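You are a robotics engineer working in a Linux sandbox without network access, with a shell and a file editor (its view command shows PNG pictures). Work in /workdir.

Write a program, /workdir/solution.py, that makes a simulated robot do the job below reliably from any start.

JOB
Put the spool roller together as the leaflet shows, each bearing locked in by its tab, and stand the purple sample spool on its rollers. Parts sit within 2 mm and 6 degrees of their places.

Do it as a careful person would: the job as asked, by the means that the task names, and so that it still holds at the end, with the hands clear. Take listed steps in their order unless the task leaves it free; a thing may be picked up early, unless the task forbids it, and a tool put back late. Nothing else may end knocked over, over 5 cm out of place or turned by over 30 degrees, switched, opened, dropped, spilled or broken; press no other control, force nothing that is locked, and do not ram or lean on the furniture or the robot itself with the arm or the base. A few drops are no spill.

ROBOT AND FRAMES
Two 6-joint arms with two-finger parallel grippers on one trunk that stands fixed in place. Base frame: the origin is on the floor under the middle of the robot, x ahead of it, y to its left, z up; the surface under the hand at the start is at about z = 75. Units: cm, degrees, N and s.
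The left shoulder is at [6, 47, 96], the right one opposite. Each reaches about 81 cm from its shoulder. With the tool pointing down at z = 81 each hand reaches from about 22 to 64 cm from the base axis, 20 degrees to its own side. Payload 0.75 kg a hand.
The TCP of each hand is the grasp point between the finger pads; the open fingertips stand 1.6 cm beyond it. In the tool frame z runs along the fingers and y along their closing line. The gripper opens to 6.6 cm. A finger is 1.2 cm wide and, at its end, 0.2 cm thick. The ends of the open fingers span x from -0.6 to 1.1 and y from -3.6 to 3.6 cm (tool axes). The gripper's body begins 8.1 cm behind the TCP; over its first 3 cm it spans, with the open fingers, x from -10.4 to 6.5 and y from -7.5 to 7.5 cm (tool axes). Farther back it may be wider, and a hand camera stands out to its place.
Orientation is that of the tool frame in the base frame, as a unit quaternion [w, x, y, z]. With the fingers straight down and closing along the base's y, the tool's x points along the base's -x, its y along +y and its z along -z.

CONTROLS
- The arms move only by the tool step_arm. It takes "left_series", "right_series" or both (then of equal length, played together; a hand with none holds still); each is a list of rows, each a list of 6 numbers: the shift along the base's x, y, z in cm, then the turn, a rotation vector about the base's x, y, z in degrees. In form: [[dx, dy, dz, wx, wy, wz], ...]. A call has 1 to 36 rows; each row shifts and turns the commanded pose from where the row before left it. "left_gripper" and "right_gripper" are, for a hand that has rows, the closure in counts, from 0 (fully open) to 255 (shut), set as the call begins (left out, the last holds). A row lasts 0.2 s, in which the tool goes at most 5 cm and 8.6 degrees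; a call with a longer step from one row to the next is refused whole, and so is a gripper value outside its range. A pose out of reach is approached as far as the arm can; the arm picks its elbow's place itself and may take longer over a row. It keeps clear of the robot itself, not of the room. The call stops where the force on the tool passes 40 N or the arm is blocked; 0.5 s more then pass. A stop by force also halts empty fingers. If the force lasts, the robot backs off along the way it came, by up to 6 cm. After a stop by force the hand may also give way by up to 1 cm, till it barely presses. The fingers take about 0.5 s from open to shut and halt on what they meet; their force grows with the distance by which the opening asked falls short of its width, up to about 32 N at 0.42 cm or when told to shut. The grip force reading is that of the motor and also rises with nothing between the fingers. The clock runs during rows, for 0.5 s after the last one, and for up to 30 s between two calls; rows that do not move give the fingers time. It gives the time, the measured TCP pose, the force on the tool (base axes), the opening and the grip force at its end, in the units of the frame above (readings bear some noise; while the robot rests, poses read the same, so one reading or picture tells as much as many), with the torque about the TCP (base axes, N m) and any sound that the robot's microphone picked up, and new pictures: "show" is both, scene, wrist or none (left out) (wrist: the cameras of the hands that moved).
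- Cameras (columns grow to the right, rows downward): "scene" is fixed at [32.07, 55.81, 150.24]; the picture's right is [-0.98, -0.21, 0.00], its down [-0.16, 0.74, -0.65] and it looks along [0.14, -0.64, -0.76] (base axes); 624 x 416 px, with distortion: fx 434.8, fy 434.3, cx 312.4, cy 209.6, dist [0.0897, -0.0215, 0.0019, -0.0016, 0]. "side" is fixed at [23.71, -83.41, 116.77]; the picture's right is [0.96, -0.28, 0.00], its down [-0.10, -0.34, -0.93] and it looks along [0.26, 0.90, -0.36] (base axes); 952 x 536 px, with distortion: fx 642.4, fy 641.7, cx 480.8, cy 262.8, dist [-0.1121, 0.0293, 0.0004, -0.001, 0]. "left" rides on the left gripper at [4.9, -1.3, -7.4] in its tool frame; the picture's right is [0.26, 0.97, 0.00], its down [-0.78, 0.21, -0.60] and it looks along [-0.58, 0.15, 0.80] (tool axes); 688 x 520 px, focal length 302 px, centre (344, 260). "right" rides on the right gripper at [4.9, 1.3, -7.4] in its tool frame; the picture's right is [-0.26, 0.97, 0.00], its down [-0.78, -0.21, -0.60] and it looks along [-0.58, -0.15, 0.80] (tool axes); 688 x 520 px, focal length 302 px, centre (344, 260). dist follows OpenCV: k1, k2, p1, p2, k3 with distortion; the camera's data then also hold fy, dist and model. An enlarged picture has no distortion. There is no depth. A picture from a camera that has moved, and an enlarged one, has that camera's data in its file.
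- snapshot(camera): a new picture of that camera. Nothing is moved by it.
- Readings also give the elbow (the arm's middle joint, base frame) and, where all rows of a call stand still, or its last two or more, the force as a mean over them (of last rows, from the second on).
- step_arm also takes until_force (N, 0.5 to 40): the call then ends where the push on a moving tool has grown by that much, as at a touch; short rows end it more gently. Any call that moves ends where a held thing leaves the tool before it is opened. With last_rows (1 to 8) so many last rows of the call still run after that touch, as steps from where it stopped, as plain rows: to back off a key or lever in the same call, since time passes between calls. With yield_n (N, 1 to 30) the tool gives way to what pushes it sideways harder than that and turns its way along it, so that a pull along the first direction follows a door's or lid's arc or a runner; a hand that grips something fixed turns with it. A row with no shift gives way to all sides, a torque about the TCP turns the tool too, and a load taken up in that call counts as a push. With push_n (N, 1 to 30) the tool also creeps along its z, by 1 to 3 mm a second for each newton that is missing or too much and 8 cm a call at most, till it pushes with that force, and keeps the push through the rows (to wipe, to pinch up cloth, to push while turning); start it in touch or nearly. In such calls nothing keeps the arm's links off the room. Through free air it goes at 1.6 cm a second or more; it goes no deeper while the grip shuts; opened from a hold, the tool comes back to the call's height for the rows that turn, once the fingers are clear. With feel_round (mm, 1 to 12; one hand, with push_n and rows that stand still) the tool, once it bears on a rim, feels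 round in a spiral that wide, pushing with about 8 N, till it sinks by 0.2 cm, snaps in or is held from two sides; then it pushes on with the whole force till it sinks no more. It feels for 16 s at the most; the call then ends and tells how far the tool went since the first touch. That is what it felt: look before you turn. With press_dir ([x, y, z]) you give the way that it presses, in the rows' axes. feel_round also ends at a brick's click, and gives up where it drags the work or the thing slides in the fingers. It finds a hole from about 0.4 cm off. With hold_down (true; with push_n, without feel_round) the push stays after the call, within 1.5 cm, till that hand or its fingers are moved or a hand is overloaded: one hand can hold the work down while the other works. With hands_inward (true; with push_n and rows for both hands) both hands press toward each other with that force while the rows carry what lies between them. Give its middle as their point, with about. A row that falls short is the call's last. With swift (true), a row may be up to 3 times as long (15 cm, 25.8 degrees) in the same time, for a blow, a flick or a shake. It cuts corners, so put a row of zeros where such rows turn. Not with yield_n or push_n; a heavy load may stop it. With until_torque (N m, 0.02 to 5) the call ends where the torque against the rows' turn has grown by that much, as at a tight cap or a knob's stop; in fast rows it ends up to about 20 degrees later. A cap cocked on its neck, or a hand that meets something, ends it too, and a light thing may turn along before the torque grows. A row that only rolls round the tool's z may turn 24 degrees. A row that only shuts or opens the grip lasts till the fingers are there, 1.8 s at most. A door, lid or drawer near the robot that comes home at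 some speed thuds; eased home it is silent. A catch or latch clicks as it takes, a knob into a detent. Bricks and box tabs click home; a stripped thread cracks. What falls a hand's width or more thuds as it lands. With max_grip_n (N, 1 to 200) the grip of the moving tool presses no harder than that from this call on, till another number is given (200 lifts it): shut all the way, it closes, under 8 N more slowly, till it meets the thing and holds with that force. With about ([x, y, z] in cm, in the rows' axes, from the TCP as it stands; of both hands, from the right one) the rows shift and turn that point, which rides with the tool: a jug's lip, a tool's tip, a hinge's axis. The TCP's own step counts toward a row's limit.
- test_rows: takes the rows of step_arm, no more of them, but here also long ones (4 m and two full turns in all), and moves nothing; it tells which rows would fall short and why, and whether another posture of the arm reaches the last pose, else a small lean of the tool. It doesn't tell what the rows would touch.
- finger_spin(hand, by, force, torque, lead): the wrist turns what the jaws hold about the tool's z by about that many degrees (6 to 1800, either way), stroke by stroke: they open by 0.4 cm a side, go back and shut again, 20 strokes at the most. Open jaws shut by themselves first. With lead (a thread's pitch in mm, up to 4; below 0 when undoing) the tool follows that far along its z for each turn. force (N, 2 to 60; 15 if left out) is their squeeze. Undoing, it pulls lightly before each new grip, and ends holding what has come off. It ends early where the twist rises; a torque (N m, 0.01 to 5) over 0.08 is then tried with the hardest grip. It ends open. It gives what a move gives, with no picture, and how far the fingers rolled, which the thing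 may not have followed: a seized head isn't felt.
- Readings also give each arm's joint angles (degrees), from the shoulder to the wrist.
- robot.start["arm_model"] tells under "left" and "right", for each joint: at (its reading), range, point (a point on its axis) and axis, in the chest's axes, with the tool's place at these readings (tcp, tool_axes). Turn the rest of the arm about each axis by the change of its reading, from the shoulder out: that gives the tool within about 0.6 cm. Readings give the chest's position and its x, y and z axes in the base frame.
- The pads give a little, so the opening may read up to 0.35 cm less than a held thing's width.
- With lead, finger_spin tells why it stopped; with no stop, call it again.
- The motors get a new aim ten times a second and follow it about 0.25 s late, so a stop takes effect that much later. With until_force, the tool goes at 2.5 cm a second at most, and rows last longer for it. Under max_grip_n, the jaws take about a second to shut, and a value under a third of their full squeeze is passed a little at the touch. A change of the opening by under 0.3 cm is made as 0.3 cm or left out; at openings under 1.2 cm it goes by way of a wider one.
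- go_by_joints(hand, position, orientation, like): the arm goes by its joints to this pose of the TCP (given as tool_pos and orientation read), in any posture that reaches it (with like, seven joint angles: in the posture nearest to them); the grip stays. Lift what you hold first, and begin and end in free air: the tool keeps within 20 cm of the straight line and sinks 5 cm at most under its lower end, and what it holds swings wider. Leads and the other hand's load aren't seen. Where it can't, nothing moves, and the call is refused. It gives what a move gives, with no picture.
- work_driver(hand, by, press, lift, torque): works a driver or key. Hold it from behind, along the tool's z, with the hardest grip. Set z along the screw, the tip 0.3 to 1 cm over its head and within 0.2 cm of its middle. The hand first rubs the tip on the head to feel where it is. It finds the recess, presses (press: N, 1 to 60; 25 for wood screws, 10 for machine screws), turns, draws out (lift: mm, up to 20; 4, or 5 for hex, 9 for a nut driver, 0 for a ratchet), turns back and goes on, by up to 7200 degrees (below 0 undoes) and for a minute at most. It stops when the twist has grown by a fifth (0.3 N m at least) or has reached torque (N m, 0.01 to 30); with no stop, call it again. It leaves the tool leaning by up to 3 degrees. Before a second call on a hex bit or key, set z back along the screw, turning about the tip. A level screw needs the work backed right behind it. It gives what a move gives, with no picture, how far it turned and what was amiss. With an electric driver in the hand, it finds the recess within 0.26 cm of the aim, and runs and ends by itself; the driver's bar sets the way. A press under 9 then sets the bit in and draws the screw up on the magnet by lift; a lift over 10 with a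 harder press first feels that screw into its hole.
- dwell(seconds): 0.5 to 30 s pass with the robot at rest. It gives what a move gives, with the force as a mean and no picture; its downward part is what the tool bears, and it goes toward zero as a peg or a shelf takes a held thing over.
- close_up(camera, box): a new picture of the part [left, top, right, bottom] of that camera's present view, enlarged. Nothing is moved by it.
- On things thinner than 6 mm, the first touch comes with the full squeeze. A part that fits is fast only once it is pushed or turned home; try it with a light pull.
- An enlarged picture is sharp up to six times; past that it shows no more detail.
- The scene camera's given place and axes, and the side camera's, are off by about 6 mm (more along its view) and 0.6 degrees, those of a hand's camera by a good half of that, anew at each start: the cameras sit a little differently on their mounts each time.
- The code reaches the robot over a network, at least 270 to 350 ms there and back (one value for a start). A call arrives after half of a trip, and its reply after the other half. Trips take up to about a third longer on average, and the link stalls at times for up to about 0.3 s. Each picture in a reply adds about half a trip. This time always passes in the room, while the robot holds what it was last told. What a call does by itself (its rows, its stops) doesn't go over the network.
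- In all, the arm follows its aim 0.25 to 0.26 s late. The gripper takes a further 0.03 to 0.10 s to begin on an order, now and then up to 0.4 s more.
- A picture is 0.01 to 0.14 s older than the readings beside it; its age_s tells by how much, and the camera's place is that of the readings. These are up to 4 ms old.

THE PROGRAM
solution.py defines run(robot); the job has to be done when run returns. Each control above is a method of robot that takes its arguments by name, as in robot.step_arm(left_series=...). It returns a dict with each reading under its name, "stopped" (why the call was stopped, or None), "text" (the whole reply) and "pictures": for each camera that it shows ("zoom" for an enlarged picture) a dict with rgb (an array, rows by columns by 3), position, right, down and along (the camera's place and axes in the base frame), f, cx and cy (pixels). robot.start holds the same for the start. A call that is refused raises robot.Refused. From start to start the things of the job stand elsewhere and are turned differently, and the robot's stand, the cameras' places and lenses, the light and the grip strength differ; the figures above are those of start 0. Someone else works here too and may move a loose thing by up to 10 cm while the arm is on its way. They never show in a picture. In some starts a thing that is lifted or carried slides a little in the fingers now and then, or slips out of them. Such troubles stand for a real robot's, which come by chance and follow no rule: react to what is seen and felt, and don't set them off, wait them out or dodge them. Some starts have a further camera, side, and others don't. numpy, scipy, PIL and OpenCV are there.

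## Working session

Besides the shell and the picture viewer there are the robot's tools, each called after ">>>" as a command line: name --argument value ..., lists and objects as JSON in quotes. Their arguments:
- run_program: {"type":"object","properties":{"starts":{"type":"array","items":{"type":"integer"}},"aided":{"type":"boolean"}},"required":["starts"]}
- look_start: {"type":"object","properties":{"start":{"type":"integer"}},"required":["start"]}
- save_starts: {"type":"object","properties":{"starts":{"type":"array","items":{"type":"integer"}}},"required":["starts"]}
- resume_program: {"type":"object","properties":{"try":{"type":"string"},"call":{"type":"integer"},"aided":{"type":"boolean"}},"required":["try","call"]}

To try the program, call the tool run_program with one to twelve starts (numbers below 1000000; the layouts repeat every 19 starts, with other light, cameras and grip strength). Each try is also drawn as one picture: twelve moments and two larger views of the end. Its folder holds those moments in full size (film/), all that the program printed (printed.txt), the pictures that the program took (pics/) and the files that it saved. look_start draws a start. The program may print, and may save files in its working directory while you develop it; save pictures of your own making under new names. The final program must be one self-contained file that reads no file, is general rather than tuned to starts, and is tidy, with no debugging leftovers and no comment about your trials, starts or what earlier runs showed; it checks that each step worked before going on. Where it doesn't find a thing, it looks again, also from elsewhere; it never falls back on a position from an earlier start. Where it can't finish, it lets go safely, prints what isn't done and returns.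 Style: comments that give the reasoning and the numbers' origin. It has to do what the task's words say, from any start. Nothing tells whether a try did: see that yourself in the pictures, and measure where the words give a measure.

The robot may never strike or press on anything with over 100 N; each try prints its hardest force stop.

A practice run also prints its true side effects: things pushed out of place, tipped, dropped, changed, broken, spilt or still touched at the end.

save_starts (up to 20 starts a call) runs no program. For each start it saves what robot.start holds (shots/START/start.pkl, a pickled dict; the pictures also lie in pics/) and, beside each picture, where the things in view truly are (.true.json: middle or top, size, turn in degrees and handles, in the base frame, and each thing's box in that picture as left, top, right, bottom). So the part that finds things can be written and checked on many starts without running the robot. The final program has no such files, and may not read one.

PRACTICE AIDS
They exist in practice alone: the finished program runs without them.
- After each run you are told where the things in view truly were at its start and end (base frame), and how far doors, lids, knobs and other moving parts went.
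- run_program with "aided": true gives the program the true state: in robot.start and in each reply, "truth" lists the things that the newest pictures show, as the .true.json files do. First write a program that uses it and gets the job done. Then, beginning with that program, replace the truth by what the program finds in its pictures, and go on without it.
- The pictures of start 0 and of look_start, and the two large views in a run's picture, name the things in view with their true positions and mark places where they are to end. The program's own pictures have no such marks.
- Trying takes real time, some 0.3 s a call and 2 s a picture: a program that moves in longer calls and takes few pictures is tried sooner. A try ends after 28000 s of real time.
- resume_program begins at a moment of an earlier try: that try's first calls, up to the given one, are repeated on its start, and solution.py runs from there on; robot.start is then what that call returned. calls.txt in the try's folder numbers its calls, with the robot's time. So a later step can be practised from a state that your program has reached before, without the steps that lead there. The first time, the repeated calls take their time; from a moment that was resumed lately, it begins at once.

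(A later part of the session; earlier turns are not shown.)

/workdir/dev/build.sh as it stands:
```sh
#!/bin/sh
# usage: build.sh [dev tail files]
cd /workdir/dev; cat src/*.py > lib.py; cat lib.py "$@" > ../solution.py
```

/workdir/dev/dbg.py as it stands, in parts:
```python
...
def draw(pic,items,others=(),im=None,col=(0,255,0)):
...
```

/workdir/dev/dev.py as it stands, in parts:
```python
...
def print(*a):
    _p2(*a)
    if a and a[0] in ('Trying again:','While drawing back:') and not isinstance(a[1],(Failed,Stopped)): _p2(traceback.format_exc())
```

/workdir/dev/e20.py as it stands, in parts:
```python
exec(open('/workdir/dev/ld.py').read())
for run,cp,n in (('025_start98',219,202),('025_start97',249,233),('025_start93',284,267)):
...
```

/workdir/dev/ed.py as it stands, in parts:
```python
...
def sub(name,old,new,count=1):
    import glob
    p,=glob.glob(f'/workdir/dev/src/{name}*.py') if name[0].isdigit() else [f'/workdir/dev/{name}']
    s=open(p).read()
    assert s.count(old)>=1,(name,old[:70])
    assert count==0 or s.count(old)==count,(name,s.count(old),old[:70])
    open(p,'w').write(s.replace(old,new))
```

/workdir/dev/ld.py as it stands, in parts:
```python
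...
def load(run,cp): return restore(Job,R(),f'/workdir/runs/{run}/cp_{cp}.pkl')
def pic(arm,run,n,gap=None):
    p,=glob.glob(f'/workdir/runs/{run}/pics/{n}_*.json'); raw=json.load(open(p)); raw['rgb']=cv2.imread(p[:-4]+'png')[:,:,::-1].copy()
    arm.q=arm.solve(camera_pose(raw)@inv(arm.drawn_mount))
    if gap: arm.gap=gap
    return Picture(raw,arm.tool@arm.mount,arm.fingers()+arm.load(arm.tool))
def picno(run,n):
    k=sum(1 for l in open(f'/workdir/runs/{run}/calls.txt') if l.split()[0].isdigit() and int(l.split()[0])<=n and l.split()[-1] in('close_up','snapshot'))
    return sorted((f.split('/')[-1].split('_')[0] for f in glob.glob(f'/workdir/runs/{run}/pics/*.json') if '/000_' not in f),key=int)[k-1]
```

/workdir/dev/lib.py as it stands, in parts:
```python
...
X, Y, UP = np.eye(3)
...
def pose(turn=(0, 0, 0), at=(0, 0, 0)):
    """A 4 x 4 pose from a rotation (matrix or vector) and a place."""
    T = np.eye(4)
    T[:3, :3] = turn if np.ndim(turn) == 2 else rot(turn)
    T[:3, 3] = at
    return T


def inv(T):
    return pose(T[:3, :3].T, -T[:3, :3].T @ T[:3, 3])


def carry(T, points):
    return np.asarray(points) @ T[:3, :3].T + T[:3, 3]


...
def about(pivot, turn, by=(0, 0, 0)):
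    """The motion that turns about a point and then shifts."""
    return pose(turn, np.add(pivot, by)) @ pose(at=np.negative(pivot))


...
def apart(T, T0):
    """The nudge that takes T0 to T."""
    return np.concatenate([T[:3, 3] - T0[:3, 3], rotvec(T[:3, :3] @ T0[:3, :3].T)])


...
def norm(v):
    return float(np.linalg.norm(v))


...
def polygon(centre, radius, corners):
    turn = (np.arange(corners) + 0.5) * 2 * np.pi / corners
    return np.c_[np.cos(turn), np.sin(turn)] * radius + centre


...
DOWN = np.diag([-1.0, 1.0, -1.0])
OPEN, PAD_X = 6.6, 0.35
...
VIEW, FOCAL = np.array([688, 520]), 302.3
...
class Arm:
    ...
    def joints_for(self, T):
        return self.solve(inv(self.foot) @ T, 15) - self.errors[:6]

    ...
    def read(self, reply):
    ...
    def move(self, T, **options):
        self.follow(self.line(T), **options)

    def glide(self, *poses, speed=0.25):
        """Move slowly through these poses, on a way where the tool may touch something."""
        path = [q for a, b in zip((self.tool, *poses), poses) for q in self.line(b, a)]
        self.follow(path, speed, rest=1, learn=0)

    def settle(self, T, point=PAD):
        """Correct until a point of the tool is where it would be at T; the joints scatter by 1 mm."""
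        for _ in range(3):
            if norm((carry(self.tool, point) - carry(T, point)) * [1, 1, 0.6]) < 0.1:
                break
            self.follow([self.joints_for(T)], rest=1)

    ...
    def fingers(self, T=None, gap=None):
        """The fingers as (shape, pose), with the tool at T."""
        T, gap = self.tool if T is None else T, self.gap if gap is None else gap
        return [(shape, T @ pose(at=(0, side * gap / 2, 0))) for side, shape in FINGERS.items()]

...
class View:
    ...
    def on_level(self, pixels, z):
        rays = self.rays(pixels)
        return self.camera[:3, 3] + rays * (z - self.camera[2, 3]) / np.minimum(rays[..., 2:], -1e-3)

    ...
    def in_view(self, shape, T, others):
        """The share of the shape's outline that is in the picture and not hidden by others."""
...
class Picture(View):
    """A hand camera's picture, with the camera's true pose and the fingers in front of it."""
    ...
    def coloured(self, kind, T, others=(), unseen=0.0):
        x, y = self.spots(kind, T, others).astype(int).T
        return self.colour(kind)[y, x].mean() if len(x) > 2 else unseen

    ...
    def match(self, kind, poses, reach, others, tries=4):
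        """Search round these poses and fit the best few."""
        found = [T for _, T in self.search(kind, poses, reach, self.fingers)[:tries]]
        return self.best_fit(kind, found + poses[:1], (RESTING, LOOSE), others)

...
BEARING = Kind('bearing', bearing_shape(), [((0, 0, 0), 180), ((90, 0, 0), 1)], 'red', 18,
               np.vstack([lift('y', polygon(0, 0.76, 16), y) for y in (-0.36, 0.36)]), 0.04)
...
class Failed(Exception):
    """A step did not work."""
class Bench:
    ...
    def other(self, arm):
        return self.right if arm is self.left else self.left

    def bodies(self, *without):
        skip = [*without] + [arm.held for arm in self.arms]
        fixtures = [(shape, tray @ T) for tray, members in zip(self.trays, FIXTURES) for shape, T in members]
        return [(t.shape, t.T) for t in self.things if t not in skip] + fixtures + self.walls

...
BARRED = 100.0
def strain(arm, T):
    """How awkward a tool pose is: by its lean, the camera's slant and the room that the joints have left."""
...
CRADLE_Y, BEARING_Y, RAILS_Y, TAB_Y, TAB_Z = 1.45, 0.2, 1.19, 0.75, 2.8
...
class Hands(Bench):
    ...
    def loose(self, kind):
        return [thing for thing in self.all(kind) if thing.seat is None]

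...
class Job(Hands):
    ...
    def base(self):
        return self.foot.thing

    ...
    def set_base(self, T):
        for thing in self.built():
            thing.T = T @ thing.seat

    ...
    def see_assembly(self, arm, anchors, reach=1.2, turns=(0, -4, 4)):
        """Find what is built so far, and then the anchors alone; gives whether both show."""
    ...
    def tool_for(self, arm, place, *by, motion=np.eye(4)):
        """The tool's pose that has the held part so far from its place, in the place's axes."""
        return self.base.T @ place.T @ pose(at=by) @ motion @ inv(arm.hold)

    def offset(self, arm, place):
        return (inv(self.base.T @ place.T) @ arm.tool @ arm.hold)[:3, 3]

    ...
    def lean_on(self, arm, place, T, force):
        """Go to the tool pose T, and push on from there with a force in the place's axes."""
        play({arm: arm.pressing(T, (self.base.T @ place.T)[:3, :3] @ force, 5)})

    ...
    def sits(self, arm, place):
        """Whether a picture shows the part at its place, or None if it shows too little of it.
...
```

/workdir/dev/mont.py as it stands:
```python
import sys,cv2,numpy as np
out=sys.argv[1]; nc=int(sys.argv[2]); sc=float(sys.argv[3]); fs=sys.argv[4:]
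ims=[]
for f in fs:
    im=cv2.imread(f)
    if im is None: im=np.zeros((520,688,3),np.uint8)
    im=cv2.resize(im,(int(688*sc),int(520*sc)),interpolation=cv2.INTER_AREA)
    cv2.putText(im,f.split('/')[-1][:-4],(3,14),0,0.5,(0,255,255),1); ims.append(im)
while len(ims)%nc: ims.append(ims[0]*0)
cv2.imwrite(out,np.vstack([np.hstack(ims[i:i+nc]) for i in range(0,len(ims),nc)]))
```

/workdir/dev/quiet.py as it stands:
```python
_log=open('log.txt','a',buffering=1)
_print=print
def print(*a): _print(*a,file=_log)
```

>>> resume_program --try "025_start91" --call 335

```text
start 91: the program ran to its end; ended at 850 s after 53 calls; force stops 0; side effects: none; picture: runs/027_start91/film.png
truly, at the start (base frame, cm): roller base middle [42.5, -10.0, 75.7], turned -90.0 degrees; side frame middle [35.5, 3.7, 77.9], turned 83.0 degrees; roller middle [42.6, 11.3, 76.7], turned -97.0 degrees; small bearing middle [31.1, 9.6, 76.5], turned -97.0 degrees; locking tab middle [31.2, 14.4, 77.2], turned -97.0 degrees; small bearing middle [36.1, 9.0, 76.5], turned -97.0 degrees; locking tab middle [36.7, 13.8, 77.2], turned -97.0 degrees; side frame middle [36.1, -23.8, 77.9], turned -87.0 degrees; roller middle [42.7, -31.8, 76.7], turned -87.0 degrees; small bearing middle [31.4, -29.4, 76.5], turned -87.0 degrees; locking tab middle [31.1, -34.2, 77.2], turned -87.0 degrees; small bearing middle [39.0, -30.0, 76.5], turned 118.0 degrees; locking tab middle [39.1, -36.4, 75.9], turned 150.0 degrees; filament guide middle [37.8, 23.9, 77.7], turned -97.0 degrees; sample spool middle [37.3, -44.9, 82.0], turned -87.0 degrees; spool tray middle [36.8, -36.1, 75.6], turned -87.0 degrees
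truly, at the end (base frame, cm): roller base middle [33.3, -9.3, 75.7], turned -90.0 degrees; side frame middle [33.3, -13.6, 77.9], turned -90.0 degrees; roller middle [36.3, -9.3, 78.8], turned -89.0 degrees; small bearing middle [31.1, 9.5, 76.5], turned -97.0 degrees; locking tab middle [31.2, 14.4, 77.2], turned -97.0 degrees; small bearing middle [36.1, 9.0, 76.5], turned -97.0 degrees; locking tab middle [36.7, 13.7, 77.2], turned -97.0 degrees; side frame middle [33.2, -5.0, 77.9], turned 90.0 degrees; roller middle [30.3, -9.3, 78.8], turned 91.0 degrees; small bearing middle [30.4, -18.1, 75.3], turned 79.0 degrees; locking tab middle [31.0, -34.2, 77.2], turned -87.0 degrees; small bearing middle [39.0, -30.0, 76.5], turned 118.0 degrees; locking tab middle [39.1, -36.5, 75.9], turned 150.0 degrees; filament guide middle [37.8, 23.9, 77.7], turned -97.0 degrees; sample spool middle [37.1, -44.9, 82.0], turned -87.0 degrees; spool tray middle [36.6, -36.1, 75.6], turned -87.0 degrees
truly, parts that move: brass insert slides from 0 (shut) to 3 (open) mm: 0 at the start, 0 to 0 on the way, 0 at the end
```

```bash
cd /workdir/runs; ls -d 02[5-9]* | tail -5; for r in 026_start93 027_start91; do echo $r; sed 's/  */ /g; s/\[ /[/g' $r/log.txt | cut -c1-150 | head -44; done
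```

```text
025_start97
025_start98
025_start99
026_start93
027_start91
026_start93
picked (0.0, '025_start93', 307) 723.7
== CP 307 build_in bearing t 0 cpu 1 pics 0
 look bearing True [32.52 -30.95 76.5 ] [-0.2 -0.18 0. 0.05 -0. 1.33] sp 0.00 sh 0.83 vw 0.87 col 1.00 p001_look_bearing
 take 311 right bearing cost 3.9 w 2.20 gap 3.10 lean 25 [32.52 -30.95 76.5 ]
 last look 0.92 p002_lastlook
 took gap 2.07 miss [0. -0.01 -0.01 -0.05 0. 0. ]
 hold 321 True [0.14 -0.04 0.11 0.41 -0.17 0.71] raw [-0.06 -0.01 0.06 -0.75 10.81 -0.97] lean 25 (np.float64(0.82), np.float64(0.73)) sp 0.47 sh 0.42
 assembly 322 right True [-0.12 -0.04 0. -0.36 0.23 0.22] z 75.00 whole 0.88 sp 0.09 sh 0.93 vw 0.45 col 0.94 p004_asm
 cradle 322
 watch 324 gap 2.07 [0.45 0.78 1.92 0.57 -0.02 0.34] p005_watch
 watch 326 gap 2.07 [0.19 0.5 0.53 -0.03 0.14 0.2 ] p006_watch
 watch 328 gap 2.07 [0.16 0.52 0.58 -0.07 -0.05 0.19] p007_watch
 watch 330 gap 2.07 [0.04 0.47 0.67 -0.09 0.04 0.26] p008_watch
 watch 332 gap 2.07 [-0.15 0.34 0.14 -0.31 0.2 -0.28] p009_watch
 glide 332 [-0.15 0.34 0.14 -0.31 0.2 -0.28] F [-1.3 -1.3 1.5]
 watch 334 gap 2.07 [0.02 0.3 0.06 0.03 0.08 -0.28] p010_watch
 lean 334 [0.02 0.3 0.06 0.03 0.08 -0.28] F [-1.8 -3.1 0.6]
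 watch 336 gap 2.07 [-0.01 0.26 -0.07 0.09 0.11 -0.28] p011_watch
 lean 336 [-0.01 0.26 -0.07 0.09 0.11 -0.28] F [-1.8 -3. 0.5]
 watch 338 gap 2.07 [-0.03 0.22 -0.06 0.06 0.14 -0.27] p012_watch
 lean 338 [-0.03 0.22 -0.06 0.06 0.14 -0.27] F [-1. -2.1 1.5]
 watch 340 gap 2.07 [-0.02 0.33 -0.12 0.28 0.17 -0.42] p013_watch
 watch 342 gap 4.27 [-0.05 0.39 -0.16 0.38 0.31 -0.46] p014_watch
 watch 344 gap 4.27 [0.01 0.51 1.93 0.45 0.33 -0.78] p015_watch
 watch 346 gap 4.27 [0.2 3.31 6.28 0.26 0.34 -0.33] p016_watch
 watch 348 gap 6.56 [0.22 3.42 6.28 0.37 0.42 -0.31] p017_watch
 assembly 349 right True [0.05 0.03 0.01 0.16 0. 0.06] z 75.01 whole 0.82 sp 0.01 sh 0.91 vw 0.80 col 0.84 p018_asm
 sits 350 right bearing True [0. 0.3 -0.05 0.15 0. -0.14] out 1.78 sp 0.73 sh 0.85 vw 1.00 col 1.00 p019_sits
027_start91
picked (0.0, '025_start91', 335) 750.5
== CP 335 build_in bearing t 0 cpu 1 pics 0
 look bearing True [31.81 -29.16 76.5 ] [-0.09 -0.07 0.01 0.02 0. 0.64] sp 0.00 sh 0.79 vw 0.87 col 1.00 p001_look_bearing
 take 339 right bearing cost 4.1 w 2.20 gap 3.10 lean 25 [31.81 -29.16 76.5 ]
 last look 1.00 p002_lastlook
 took gap 2.07 miss [0. -0. -0.09 -0.23 0. 0. ]
 hold 349 True [0.15 -0.06 0.05 0.31 1.08 0.88] raw [0.17 -0.06 0.02 0.31 1.08 0.88] lean 24 sp 0.66 sh 0.85 vw 0.91 col 1.00 p003_hold
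 assembly 350 right True [-0.12 0.14 0.03 0.21 0.1 0.39] z 75.01 whole 0.85 sp 0.20 sh 0.93 vw 0.59 col 0.86 p004_asm
 cradle 350
 watch 352 gap 2.07 [0.11 0.69 2.22 0.07 0.01 -0.11] p005_watch
 watch 354 gap 2.07 [0. 0.7 0.46 0.38 -0.1 -0.2 ] p006_watch
 watch 356 gap 2.07 [-0.04 0.56 0.76 -0.06 0.13 -0.2 ] p007_watch
 watch 358 gap 2.07 [-0.01 0.65 0.58 0.25 0.12 0.01] p008_watch
 watch 360 gap 2.07 [-0.06 0.55 0.63 0.03 0.11 -0.31] p009_watch
 watch 362 gap 2.07 [0.06 0.47 0.02 0.24 -0.15 -0.38] p010_watch
 glide 362 [0.06 0.47 0.02 0.24 -0.15 -0.38] F [-2.2 -2.3 1.5]
 watch 364 gap 2.07 [0.02 0.32 -0.13 0.12 -0.14 -0.26] p011_watch
 lean 364 [0.02 0.32 -0.13 0.12 -0.14 -0.26] F [-2.7 -3. 3.1]
 watch 366 gap 2.07 [0.02 0.25 -0.14 0.14 -0.24 -0.41] p012_watch
 lean 366 [0.02 0.25 -0.14 0.14 -0.24 -0.41] F [-0.3 -1. 1.2]
 watch 368 gap 2.07 [-0.03 0.31 -0.18 0.17 -0.09 -0.85] p013_watch
 watch 370 gap 4.28 [0.1 0.31 -0.18 0.13 -0.22 -0.55] p014_watch
 watch 372 gap 4.28 [0.08 0.4 1.95 0.18 -0.14 -0.89] p015_watch
 watch 374 gap 4.28 [0.11 3.32 6.23 0.19 0.19 -0.94] p016_watch
 watch 376 gap 6.58 [0.22 3.38 6.23 0.23 -0.04 -0.91] p017_watch
 assembly 377 right True [0.01 -0.01 0. 0.18 0.06 0.03] z 75.02 whole 0.77 sp 0.01 sh 0.95 vw 0.82 col 0.94 p018_asm
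 sits 378 right bearing False [0.04 -0.96 0.03 16.95 0.49 2.37] out 1.45 sp 0.70 sh 0.40 vw 0.79 col 0.90 p019_sits
 assembly 380 right True [0. -0.02 -0.01 -0.09 -0.15 -0.1 ] z 75.01 whole 0.77 sp 0.07 sh 0.95 vw 0.84 col 0.93 p020_asm
 sits 381 right bearing False [0.06 -0.83 -0.01 6.9 -0.18 -12.56] out 1.45 sp 0.77 sh 0.46 vw 0.80 col 0.86 p021_sits
 assembly 383 right True [0.05 -0. 0. -0.2 -0. -0.16] z 75.01 whole 0.73 sp 0.09 sh 0.90 vw 0.89 col 0.77 p022_asm
 sits 384 right bearing False [0.04 -0.95 -0. 15.16 0.18 -7.9 ] out 1.45 sp 0.81 sh 0.43 vw 0.67 col 0.92 p023_sits
 assembly 386 right True [0.04 0.03 0.01 0.36 -0.59 -0.38] z 75.01 whole 0.77 sp 0.12 sh 0.93 vw 0.88 col 0.92 p024_asm
 sits 387 right bearing False [0.01 -0.51 0.04 -2.47 -0. 1.9 ] out 1.45 sp 0.84 sh 0.36 vw 0.87 col 1.00 p025_sits
 look bearing False [30.64 -14.05 78.77] [0. 0. 0. 0. 0. 0.] sp 0.50 sh 0.40 vw 0.11 col 0.00 p026_look_bearing
FAILED find_again skipped
```

```bash
cd /workdir/runs; python3 ../dev/mont.py /tmp/m.png 4 0.6 027_start91/p00[7-9]*.jpg 027_start91/p01[0-7]*.jpg 027_start91/p003*.jpg
```

```text
(no output)
```

View /tmp/m.png

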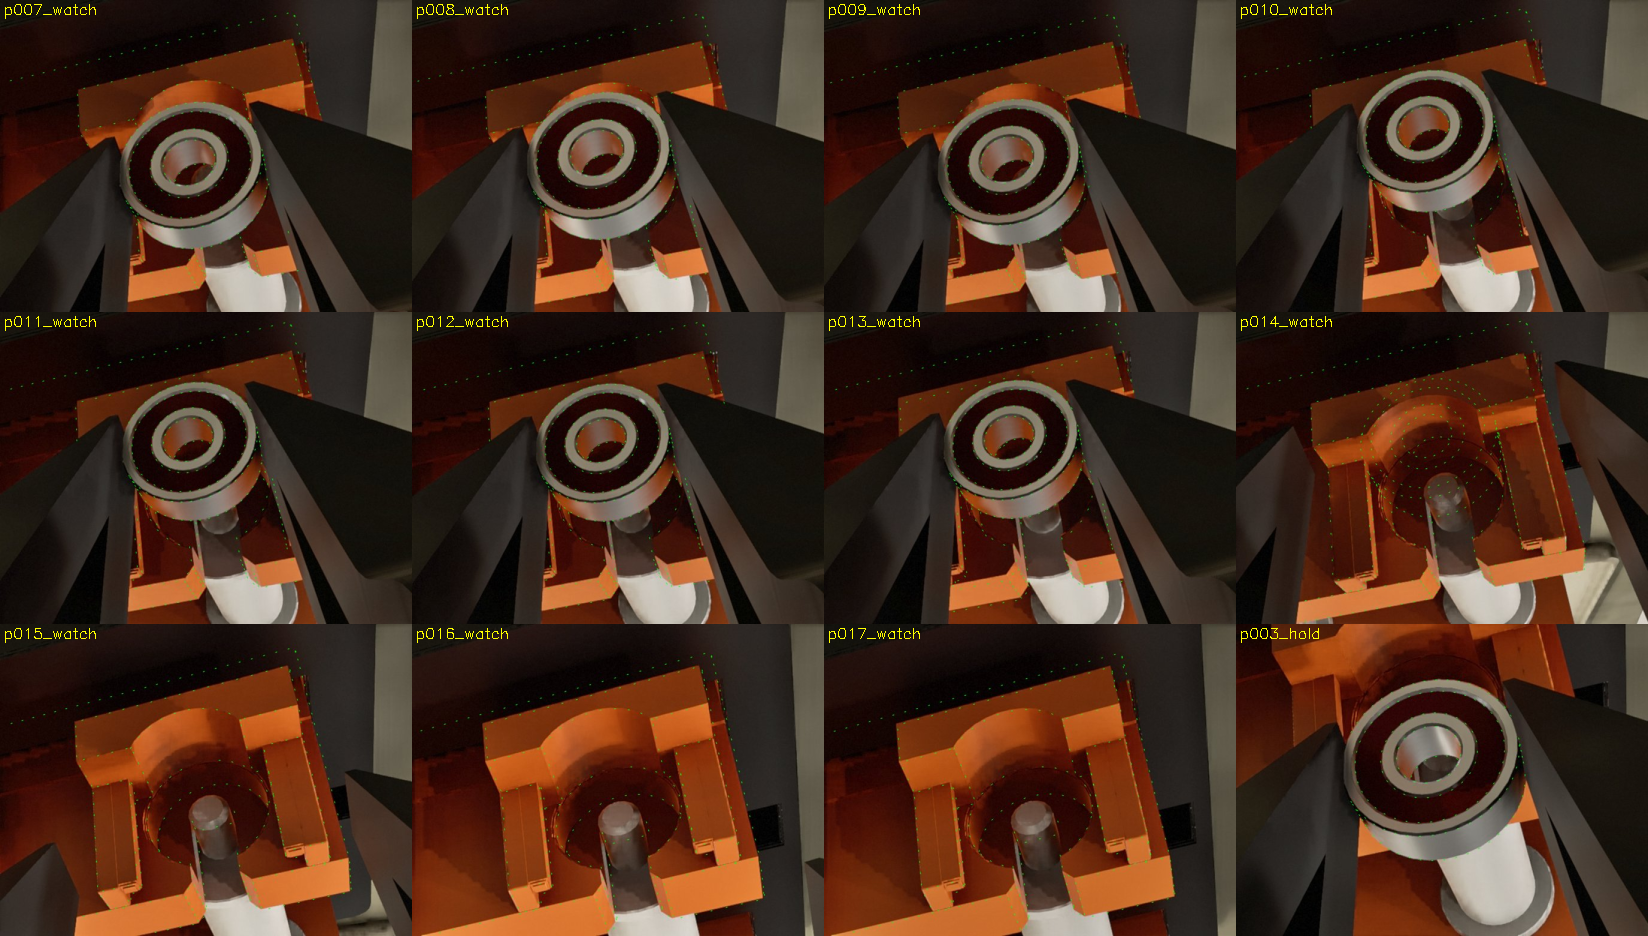

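```bash
cd /workdir/dev; cat ld.py; cat ed.py; cat dbg.py | head -30; cat full.py; cat sm.py
```

```text
import sys,json,glob; sys.path.insert(0,'/workdir/dev')
exec(open('/workdir/dev/lib.py').read()); exec(open('/workdir/dev/dbg.py').read())
_src=open('/workdir/dev/dev.py').read(); exec(_src[:_src.index('def wrap')])
START=pickle.load(open('/workdir/shots/0/start.pkl','rb'))
class R: start=START; n=0; Refused=KeyError
def load(run,cp): return restore(Job,R(),f'/workdir/runs/{run}/cp_{cp}.pkl')
def pic(arm,run,n,gap=None):
    p,=glob.glob(f'/workdir/runs/{run}/pics/{n}_*.json'); raw=json.load(open(p)); raw['rgb']=cv2.imread(p[:-4]+'png')[:,:,::-1].copy()
    arm.q=arm.solve(camera_pose(raw)@inv(arm.drawn_mount))
    if gap: arm.gap=gap
    return Picture(raw,arm.tool@arm.mount,arm.fingers()+arm.load(arm.tool))
def picno(run,n):
    k=sum(1 for l in open(f'/workdir/runs/{run}/calls.txt') if l.split()[0].isdigit() and int(l.split()[0])<=n and l.split()[-1] in('close_up','snapshot'))
    return sorted((f.split('/')[-1].split('_')[0] for f in glob.glob(f'/workdir/runs/{run}/pics/*.json') if '/000_' not in f),key=int)[k-1]
import sys
def sub(name,old,new,count=1):
    import glob
    p,=glob.glob(f'/workdir/dev/src/{name}*.py') if name[0].isdigit() else [f'/workdir/dev/{name}']
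    s=open(p).read()
    assert s.count(old)>=1,(name,old[:70])
    assert count==0 or s.count(old)==count,(name,s.count(old),old[:70])
    open(p,'w').write(s.replace(old,new))
import pickle, time
np.set_printoptions(precision=2, suppress=True, linewidth=170)
def draw(pic,items,others=(),im=None,col=(0,255,0)):
    if im is None: im=np.uint8((pic.rgb[:,:,::-1]/255.)**.75*255).copy()
    for shape,T in items:
        P,u,n=pic.outline(shape,T,others)
        for p,m in zip(u-0.5,n):
            t=np.array([m[1],-m[0]])*1.2
            cv2.line(im,tuple(np.int32((p-t)*16)),tuple(np.int32((p+t)*16)),col,1,cv2.LINE_AA,4)
    return im
def run(robot):
    b=Job(Proxy(robot))
    finish(b,b.work)
import sys,re,glob
for d in sorted(sum((glob.glob('/workdir/runs/'+a+'*') for a in sys.argv[1:]),[])):
    out=[];pk=0;t0=None
    for l in open(d+'/log.txt'):
        if l.startswith('== CP'):
            w=l.split(); nm=w[4][:2] if w[3]=='build_in' else w[3][:4]
            out.append(('/%d'%pk if pk else '')+' %s@%s'%(nm,w[2])); pk=0
        elif l.startswith('Trying'): out.append(' [!'+l[14:].strip().replace('the ','')+']')
        elif l.startswith(' put_down'): out.append(' pd')
        elif 'FIND AGAIN' in l: out.append(' FA')
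        elif 'STOPPED' in l: out.append(' STOP')
        elif l.startswith('END'): out.append('\n   '+l.strip())
        elif re.match(r'\S*(Error|Failed|Stopped|Refused)',l): out.append('\n   '+l.strip())
        elif l.startswith('     glide'): pk+=1
    print(d.split('/')[-1],''.join(out))
```

```bash
cd /workdir/dev; cat src/10_geo.py; cat src/60_calib.py
```

```text
"""Put the spool roller together as the leaflet shows and stand the sample spool on it."""
import collections
import contextlib
import copy
import functools
import itertools
import math

import cv2
import numpy as np
from scipy.ndimage import gaussian_filter1d
from scipy.spatial import ConvexHull

X, Y, UP = np.eye(3)
RAD = math.pi / 180


def rot(vector):
    """The rotation matrix of a rotation vector in degrees."""
    return cv2.Rodrigues(np.asarray(vector, float) * RAD)[0]


def rotvec(R):
    return cv2.Rodrigues(np.ascontiguousarray(R))[0].ravel() / RAD


def pose(turn=(0, 0, 0), at=(0, 0, 0)):
    """A 4 x 4 pose from a rotation (matrix or vector) and a place."""
    T = np.eye(4)
    T[:3, :3] = turn if np.ndim(turn) == 2 else rot(turn)
    T[:3, 3] = at
    return T


def inv(T):
    return pose(T[:3, :3].T, -T[:3, :3].T @ T[:3, 3])


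def carry(T, points):
    return np.asarray(points) @ T[:3, :3].T + T[:3, 3]


def nudge(T, step):
    """T shifted by step[:3] and turned in place by step[3:], both along the outer axes."""
    return pose(rot(step[3:]) @ T[:3, :3], T[:3, 3] + step[:3])


def shifted(T, by):
    return pose(T[:3, :3], T[:3, 3] + by)


def back_off(T, by):
    return T @ pose(at=(0, 0, -by))


def about(pivot, turn, by=(0, 0, 0)):
    """The motion that turns about a point and then shifts."""
    return pose(turn, np.add(pivot, by)) @ pose(at=np.negative(pivot))


def heading(T):
    return math.atan2(T[1, 0], T[0, 0]) / RAD


def level(T, z):
    """T set upright at that height."""
    return pose((0, 0, heading(T)), (*T[:2, 3], z))


def apart(T, T0):
    """The nudge that takes T0 to T."""
    return np.concatenate([T[:3, 3] - T0[:3, 3], rotvec(T[:3, :3] @ T0[:3, :3].T)])


def unit(v):
    return v / (np.linalg.norm(v, axis=-1, keepdims=True) + 1e-12)


def norm(v):
    return float(np.linalg.norm(v))


def angle(a, b):
    return math.acos(np.clip(unit(a) @ unit(b), -1, 1)) / RAD


def spread(sigmas, T=None, pivot=None):
    """The covariance of a nudge of T, from deviations along and about the axes of pivot."""
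    cov = np.diag(np.square(sigmas, dtype=float))
    if T is None:
        return cov
    pivot = T if pivot is None else pivot
    A = np.kron(np.eye(2), pivot[:3, :3])
    A[:3, 3:] = np.cross(pivot[:3, :3].T, T[:3, 3] - pivot[:3, 3]).T * RAD
    return A @ cov @ A.T


def blurred(info, cov):
    """What is left of an information matrix once an error of covariance cov is added."""
    return info - info @ np.linalg.solve(info + np.linalg.inv(cov), info)


def fuse(expected, cov, seen, info):
    """Weigh a pose seen against one expected; gives the result and their misfit in deviations."""
    miss = apart(seen, expected)
    step = np.linalg.solve(np.linalg.inv(cov) + info, info @ miss)
    return nudge(expected, step), math.sqrt(max(0.0, miss @ blurred(info, cov) @ miss))


ERROR_SIGMAS = np.array([1.5, 1, 1, 2.5, 2.5, 2, 0.6, 0.6, 1.0, 0.4, 0.4, 0.4, 0.25, 0.25, 0.3, 0.4, 0.4, 0.4])


def swing(axes, points, place):
    """The nudges, as columns, that a degree about each of these axes gives to a thing at place."""
    return np.vstack([np.cross(axes, place - points).T * RAD, np.transpose(axes)])


class Calibration:
    """Finds both arms' errors from many views of things that stand still (least squares)."""

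    def __init__(self, arms):
        self.arms = arms
        self.marks, self.views = [], []

    def add_mark(self, T):
        """A thing whose height and tilt are known, as it rests on a floor."""
        self.marks.append([T, T])
        return len(self.marks) - 1

    def add_view(self, arm, mark, camera, T, info, slack):
        """Note a fit; mark None stands for the arm's own fingers, which belong at its tool."""
        back = np.kron(np.eye(2), camera[:3, :3])
        self.views.append((arm, arm.q.copy(), mark, inv(camera) @ T, back.T @ blurred(info, slack) @ back))

    def solve(self):
        """Gives each view's misfit, in deviations."""
        sigmas = np.r_[ERROR_SIGMAS, ERROR_SIGMAS, [9, 9, 0.03, 0.4, 0.4, 20] * len(self.marks)]
        for _ in range(4):
            off = np.concatenate([arm.errors for arm in self.arms] + [apart(*mark) for mark in self.marks])
            A, b, misfits = np.diag(sigmas ** -2.0), -off / sigmas ** 2, []
            for arm, q, mark, seen, info in self.views:
                tool, axes, points = arm.links(q + arm.errors[:6])
                tool = arm.foot @ tool
                camera = tool @ arm.mount
                T, J = camera @ seen, np.zeros((6, len(sigmas)))
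                mine = J[:, 18 * self.arms.index(arm):]
                mine[:3, 12:15] = tool[:3, :3]
                mine[:, 15:18] = swing(tool[:3, :3].T, camera[:3, 3], T[:3, 3])
                if mark is not None:
                    mine[:, :6] = swing(axes, points, T[:3, 3])
                    mine[:3, 6:9] = np.eye(3)
                    mine[:, 9:12] = swing(np.eye(3), arm.shoulder, T[:3, 3])
                    J[:, 36 + 6 * mark:42 + 6 * mark] = -np.eye(6)
                miss = apart(T, tool if mark is None else self.marks[mark][0])
                turn = np.kron(np.eye(2), camera[:3, :3])
                weight = turn @ info @ turn.T
                misfits.append(math.sqrt(max(0, miss @ weight @ miss) / 6))
                weight = weight / (1 + (misfits[-1] / 2) ** 2)
                A += J.T @ weight @ J
                b -= J.T @ weight @ miss
            step = np.linalg.solve(A, b)
            for i, arm in enumerate(self.arms):
                arm.set_errors(arm.errors + step[18 * i:18 * i + 18])
            for mark, move in zip(self.marks, step[36:].reshape(-1, 6)):
                mark[0] = nudge(mark[0], move)
        return np.array(misfits)
```

```bash
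cd /workdir/dev; python3 - <<'EOF'
from ed import sub
sub('90','''        y = np.clip(RAILS_Y + 0.2 - inmost, 0.03, 0.15)
        arm.move(self.tool_for(arm, place, 0, y + 0.5, 2.2), rest=1)
        arm.move(self.tool_for(arm, place, 0, y + 0.4, 0.6), speed=0.8)
        arm.settle(self.tool_for(arm, place, 0, y + 0.4, 0.6))
        arm.glide(self.tool_for(arm, place, 0, y + 0.2, 0.05))
        self.lean_on(arm, place, self.tool_for(arm, place, 0, y, 0), -0.7 * UP)
        for _ in range(5):
            x, out, z = self.offset(arm, place) - y * Y
            if abs(out) < 0.1 and z < 0.15:
                break
            self.lean_on(arm, place, self.tool_for(arm, place, -0.5 * x, y - 0.7 * out, 0), -1.2 * UP)
        x, out, z = self.offset(arm, place)
        if abs(x) > 0.35 or CRADLE_Y + out > 1.75 or z > 0.3:
            raise Failed('the bearing does not lie in its cradle')
''','''        wanted = np.array([0, np.clip(RAILS_Y + 0.13 - inmost, 0.02, 0.1)])
        arm.move(self.tool_for(arm, place, 0, 0.6, 2.2), rest=1)
        arm.move(self.tool_for(arm, place, 0, 0.5, 0.8), speed=0.8)
        x, y = wanted
        for slack in (0.07, 0.09, 0.11, 0.13, 0.15):
            arm.glide(self.tool_for(arm, place, x, y, 0.45))
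            arm.settle(self.tool_for(arm, place, x, y, 0.45))
            self.lean_on(arm, place, self.tool_for(arm, place, x, y, 0), -0.5 * UP)
            *miss, z = self.offset(arm, place) - (*wanted, 0)
            if z > 0.1:
                self.lean_on(arm, place, self.tool_for(arm, place, x, y, 0), -1.2 * UP)
                *miss, z = self.offset(arm, place) - (*wanted, 0)
            if abs(miss[0]) < 0.3 and -0.2 < miss[1] < slack and z < 2 * slack:
                return
            x, y = np.clip((x, y) - 0.5 * np.array(miss), wanted - 0.2, wanted + 0.2)
        raise Failed('the bearing does not lie in its cradle')
''')
sub('90','''The bearing comes down outside the rails, and goes in between them once the cradle has centred it."""''',
'''Set the bearing on its cradle, as far in as the rails let the fingers.

        It goes in just above the cradle and then straight down: dragged, it would turn in the fingers.
        """''')
sub('90','''        side = arm.side * np.sign(self.base.T[1, 1])

        def tool(up, tilt, y):
            return self.tool_for(arm, place, 0, y * side, up, motion=about((0, -3 * side, 0), (tilt * side, 0, 0)))

        arm.move(tool(3.3, 12, 0.15))
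        arm.settle(tool(3.3, 12, 0.15), carry(arm.hold, (0, -3 * side, -1.3)))
        for step in ((2.1, 12, 0.15), (2.05, 12, -0.2), (1.9, 0, -0.15), (1.0, 0, -0.05)):
            arm.glide(tool(*step))
''','''        def tool(side, up, tilt, y):
            return self.tool_for(arm, place, 0, y * side, up, motion=about((0, -3 * side, 0), (tilt * side, 0, 0)))

        side = min((1, -1), key=lambda side: strain(arm, tool(side, 2.1, 12, 0)))
        arm.move(tool(side, 3.3, 12, 0.15))
        arm.settle(tool(side, 3.3, 12, 0.15), carry(arm.hold, (0, -3 * side, -1.3)))
        for step in ((2.1, 12, 0.15), (2.05, 12, -0.2), (1.9, 0, -0.15), (1.0, 0, -0.05)):
            arm.glide(tool(side, *step))
''')
sub('85','self.bodies(), 2 * BARRED)','self.bodies(), 1.4 * BARRED)')
EOF
cat > tsits.py <<'EOF'
import sys,re,glob,os
os.environ['OMP_NUM_THREADS']='1'
exec(open('/workdir/dev/ld.py').read())
from multiprocessing import Pool
def one(job):
    run,cp,n,an,old=job
    b=load(run,cp); arm=getattr(b,an)
    for a in b.arms: a.held=None
    b.other(arm).q=b.other(arm).joints_for(pose(DOWN,(27,36*b.other(arm).side,103)))
    P=pic(arm,run,picno(run,n),OPEN); mid=P.on_level(VIEW/2,78.8)
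    place=min((p for g in b.groups for p in g if p.kind is BEARING),key=lambda p:norm((b.base.T@p.T)[:3,3]-mid))
    if not place.thing:
        t=b.loose(BEARING)[0]; place.thing=t; t.seat=place.T; b.set_base(b.base.T)
    arm.picture=lambda *a: pic(arm,run,picno(run,n-1),OPEN)
    ok=b.see_assembly(arm,place.anchors)
    arm.picture=lambda *a: pic(arm,run,picno(run,n),OPEN)
    L={}
    f=Picture.best_fit
    def bf(s,*a):
        r=f(s,*a); L.update(r=r,p=s,o=a[3]); return r
    Picture.best_fit=bf
    t0=time.process_time(); v=b.sits(arm,place); Picture.best_fit=f
    return f"{run} {n} {ok} old {old} new {v} {apart(inv(b.base.T@place.T)@L['r'][0],np.eye(4))} sh {L['r'][2]:.2f} out {place.out:.2f} cpu {time.process_time()-t0:.1f}"
jobs=[]
for d in sorted(sum((glob.glob('/workdir/runs/'+a+'*') for a in sys.argv[1:]),[])):
    for l in open(d+'/log.txt'):
        w=l.split()
        if l.startswith('== CP'): cp=int(w[2])
        if w and w[0]=='sits' and w[3]=='bearing': jobs.append((d.split('/')[-1],cp,int(w[1]),w[2],w[4]+' '+l[l.index('out'):][4:9]))
with Pool(4) as p:
    for r in p.imap(one,jobs): print(re.sub(' +',' ',r))
EOF
nproc; ./build.sh dbg.py quiet.py dev.py full.py; python3 tsits.py 025_start91 025_start93 | cut -c1-150 | head -30
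```

```text
2
025_start91 367 True old False 1.45 new False [ 0.01 -0.9 0.01 -2.11 -0.14 -8.29] sh 0.41 out 1.45 cpu 0.8
025_start91 370 True old False 1.45 new False [ -0.01 -0.86 -0.07 4.34 0.17 -14.53] sh 0.45 out 1.45 cpu 0.8
025_start91 373 True old False 1.45 new False [-0.01 -1.09 0.01 2.55 -0.27 12.66] sh 0.39 out 1.45 cpu 0.7
025_start91 376 True old False 1.45 new False [-0.05 -0.92 -0.02 -1.13 0. 5.99] sh 0.35 out 1.45 cpu 0.8
025_start91 499 True old True 1.58 new True [ 0.01 0.12 -0.01 -0.06 -0. 0.36] sh 0.85 out 1.58 cpu 0.8
025_start91 527 True old True 1.60 new True [-0.02 0.14 -0.03 -0.11 -0. -0.04] sh 0.88 out 1.60 cpu 0.8
025_start91 531 True old True 1.59 new True [-0.02 0.12 -0.04 -0.17 -0. -0.01] sh 0.89 out 1.59 cpu 0.8
025_start91 533 True old True 1.58 new True [ 0.02 0.13 -0.02 -0.17 -0. 0.46] sh 0.89 out 1.58 cpu 0.8
025_start91 578 True old True 0.18 new True [-0.02 -1.28 -0.02 -0.27 -0. 0.11] sh 0.92 out 0.17 cpu 0.8
025_start91 580 True old True 0.86 new True [-0. -0.6 -0. -0.36 -0. -0.12] sh 0.95 out 0.86 cpu 0.8
025_start91 586 True old True 0.18 new True [-0.03 -1.28 -0.02 -0.15 0. 0.14] sh 0.93 out 0.18 cpu 0.8
025_start91 588 True old True 0.84 new True [-0.01 -0.63 -0.03 -0.19 0. -0.3 ] sh 0.94 out 0.84 cpu 0.8
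025_start91 626 True old True 0.15 new True [-0.02 -1.3 -0.02 -0.2 0. 0.06] sh 0.90 out 0.15 cpu 0.8
025_start91 628 True old True 0.87 new True [-0.01 -0.59 -0.01 -0.3 -0. -0.19] sh 0.92 out 0.87 cpu 0.8
025_start91 634 True old True 0.15 new True [-0.01 -1.31 -0.03 -0.15 0. 0.04] sh 0.89 out 0.15 cpu 0.8
025_start91 636 True old True 0.84 new True [-0.03 -0.64 -0.03 -0.24 0.01 -0.38] sh 0.93 out 0.84 cpu 0.9
025_start91 673 True old True 0.15 new True [-0.02 -1.31 -0.03 -0.22 0. 0.05] sh 0.91 out 0.15 cpu 0.8
025_start91 675 True old True 0.87 new True [-0. -0.58 0. -0.33 -0. -0.1 ] sh 0.94 out 0.87 cpu 0.8
025_start91 681 True old True 0.16 new True [-0. -1.3 -0.02 -0.27 0. 0.02] sh 0.89 out 0.16 cpu 0.8
025_start91 683 True old True 0.86 new True [-0.01 -0.6 -0.02 -0.24 0. -0.12] sh 0.95 out 0.86 cpu 0.8
025_start91 722 True old True 0.16 new True [-0.03 -1.29 -0.02 -0.08 0. 0.14] sh 0.92 out 0.16 cpu 0.8
025_start91 724 True old True 0.86 new True [-0. -0.59 0. -0.22 -0. -0.16] sh 0.96 out 0.86 cpu 0.8
025_start91 730 True old True 0.18 new True [-0.02 -1.28 -0.02 -0.13 0. 0.14] sh 0.93 out 0.18 cpu 0.8
025_start91 732 True old True 0.86 new True [-0.01 -0.6 -0.01 -0.24 0. -0.18] sh 0.97 out 0.86 cpu 0.8
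025_start91 772 True old True 0.15 new True [-0.01 -1.31 -0.02 -0.2 0. 0.11] sh 0.89 out 0.15 cpu 0.8
025_start91 774 True old True 0.87 new True [-0.01 -0.59 -0.01 -0.29 -0. -0.14] sh 0.95 out 0.87 cpu 0.8
025_start91 780 True old True 0.16 new True [-0.01 -1.31 -0.03 -0.15 0. 0.01] sh 0.94 out 0.16 cpu 0.8
025_start91 782 True old True 0.87 new True [-0.03 -0.61 -0.02 -0.25 -0. -0.12] sh 0.95 out 0.87 cpu 0.8
025_start91 824 True old True 0.18 new True [-0.02 -1.28 -0.02 -0.19 0. 0.07] sh 0.92 out 0.18 cpu 0.8
025_start91 826 True old True 0.84 new True [ 0.02 -0.61 -0.01 -0.28 0. -0.21] sh 0.93 out 0.84 cpu 0.8
```

```bash
cd /workdir/dev; python3 - <<'EOF'
from ed import sub
sub('90','''            starts, play, cant = [pose(at=(y - CRADLE_Y) * Y) for y in np.arange(BEARING_Y, 1.9, 0.27)], 2, 8
            starts += [pose((x, 0, z), (0.5 - CRADLE_Y) * Y) for x, z in polygon(0, 13, 8)]
''','''            ways = [(y, 0, 0) for y in np.arange(BEARING_Y, 1.9, 0.27)] + [(0.5, *turn) for turn in polygon(0, 13, 8)]
            ways += [(1.1, 20, 0), (1.35, 28, 0), (1.55, 38, 0)]
            starts, play, cant = [pose((x, 0, z), (y - CRADLE_Y) * Y) for y, x, z in ways], 2, 14
''')
EOF
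./build.sh dbg.py quiet.py dev.py full.py; timeout 560 python3 tsits.py 025 > /tmp/ts.txt; wc -l /tmp/ts.txt; awk '{o=$5; n=$8; d=$6-$(NF-2); if(o!=n || o=="False" || d>0.04 || d<-0.04) print}' /tmp/ts.txt | cut -c1-150 | head -30
```

```text
182 /tmp/ts.txt
025_start89 489 True old False 1.50 new True [ 0.05 -1.15 0.03 3.99 -0.11 2.42] sh 0.70 out 0.28 cpu 1.0
025_start91 367 True old False 1.45 new False [-0. -0.27 -0.1 41.02 2.46 -9.95] sh 0.60 out 1.45 cpu 1.0
025_start91 370 True old False 1.45 new False [ -0.01 -0.86 -0.07 4.34 0.17 -14.53] sh 0.45 out 1.45 cpu 1.0
025_start91 373 True old False 1.45 new False [ -0.06 -0.29 -0.03 27.47 2.01 -11.12] sh 0.46 out 1.45 cpu 0.9
025_start91 376 True old False 1.45 new False [ 0.01 -0.18 0.03 27.33 1.39 -5.51] sh 0.39 out 1.45 cpu 1.0
025_start93 333 True old False 1.45 new False [ 0.02 -0.86 -0. 18.15 -0.01 -7.57] sh 0.53 out 1.45 cpu 1.0
025_start93 336 True old False 1.45 new False [-0.01 -0.88 0.02 19.51 -0.29 -5.25] sh 0.50 out 1.45 cpu 1.0
025_start93 339 True old False 1.45 new False [ 0.01 -1.04 0.01 -12.9 -0.01 -5.43] sh 0.60 out 1.45 cpu 0.9
025_start93 342 True old False 1.45 new False [-0.01 -1.1 0.01 -1.74 -0. -0.75] sh 0.60 out 1.45 cpu 0.8
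025_start97 498 True old True 0.20 new True [-0.01 -1.31 -0.04 -0.61 0. -0.17] sh 0.95 out 0.16 cpu 0.9
```

```bash
cd /workdir/dev; cat > t11.py <<'EOF'
exec(open('/workdir/dev/ld.py').read())
run='025_start91'
for n in (367,370,373,376):
    b=load(run,335); arm=b.right
    P=pic(arm,run,picno(run,n),OPEN); mid=P.on_level(VIEW/2,78.8)
    place=min((p for g in b.groups for p in g if p.kind is BEARING),key=lambda p:norm((b.base.T@p.T)[:3,3]-mid))
    arm.picture=lambda *a: pic(arm,run,picno(run,n-1),OPEN)
    b.see_assembly(arm,place.anchors)
    P=pic(arm,run,picno(run,n),OPEN); T0=b.base.T@place.T
    others=P.fingers+b.bodies()
    poses=[T0@pose((a,0,z),(0,0,0)) for a in (15,25,35,45,55) for z in (-15,0,15)]
    T,info,sh=P.match(BEARING,poses,0.8,others)
    print(n,apart(inv(T0)@T,np.eye(4)),sh,P.in_view(BEARING.shape,T,others),P.coloured(BEARING,T,others))
    cv2.imwrite(f'/tmp/l{n}.jpg',draw(P,[(BEARING.shape,T)],others))
EOF
python3 t11.py; python3 mont.py /tmp/m.png 4 0.6 /tmp/l3*.jpg
```

```text
367 [ -0.1   -0.29  -0.08  34.86   1.05 -25.59] 0.8888888888888888 0.9636363636363636 1.0
370 [ -0.1   -0.33  -0.13  35.26   3.04 -24.67] 0.8860759493670886 0.9464285714285714 1.0
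373 [ -0.18  -0.33  -0.18  34.97  -4.03 -27.82] 0.8639455782312925 0.8909090909090909 1.0
376 [ -0.13  -0.21   0.01  34.98   3.17 -24.98] 0.9060402684563759 0.9259259259259259 1.0
```

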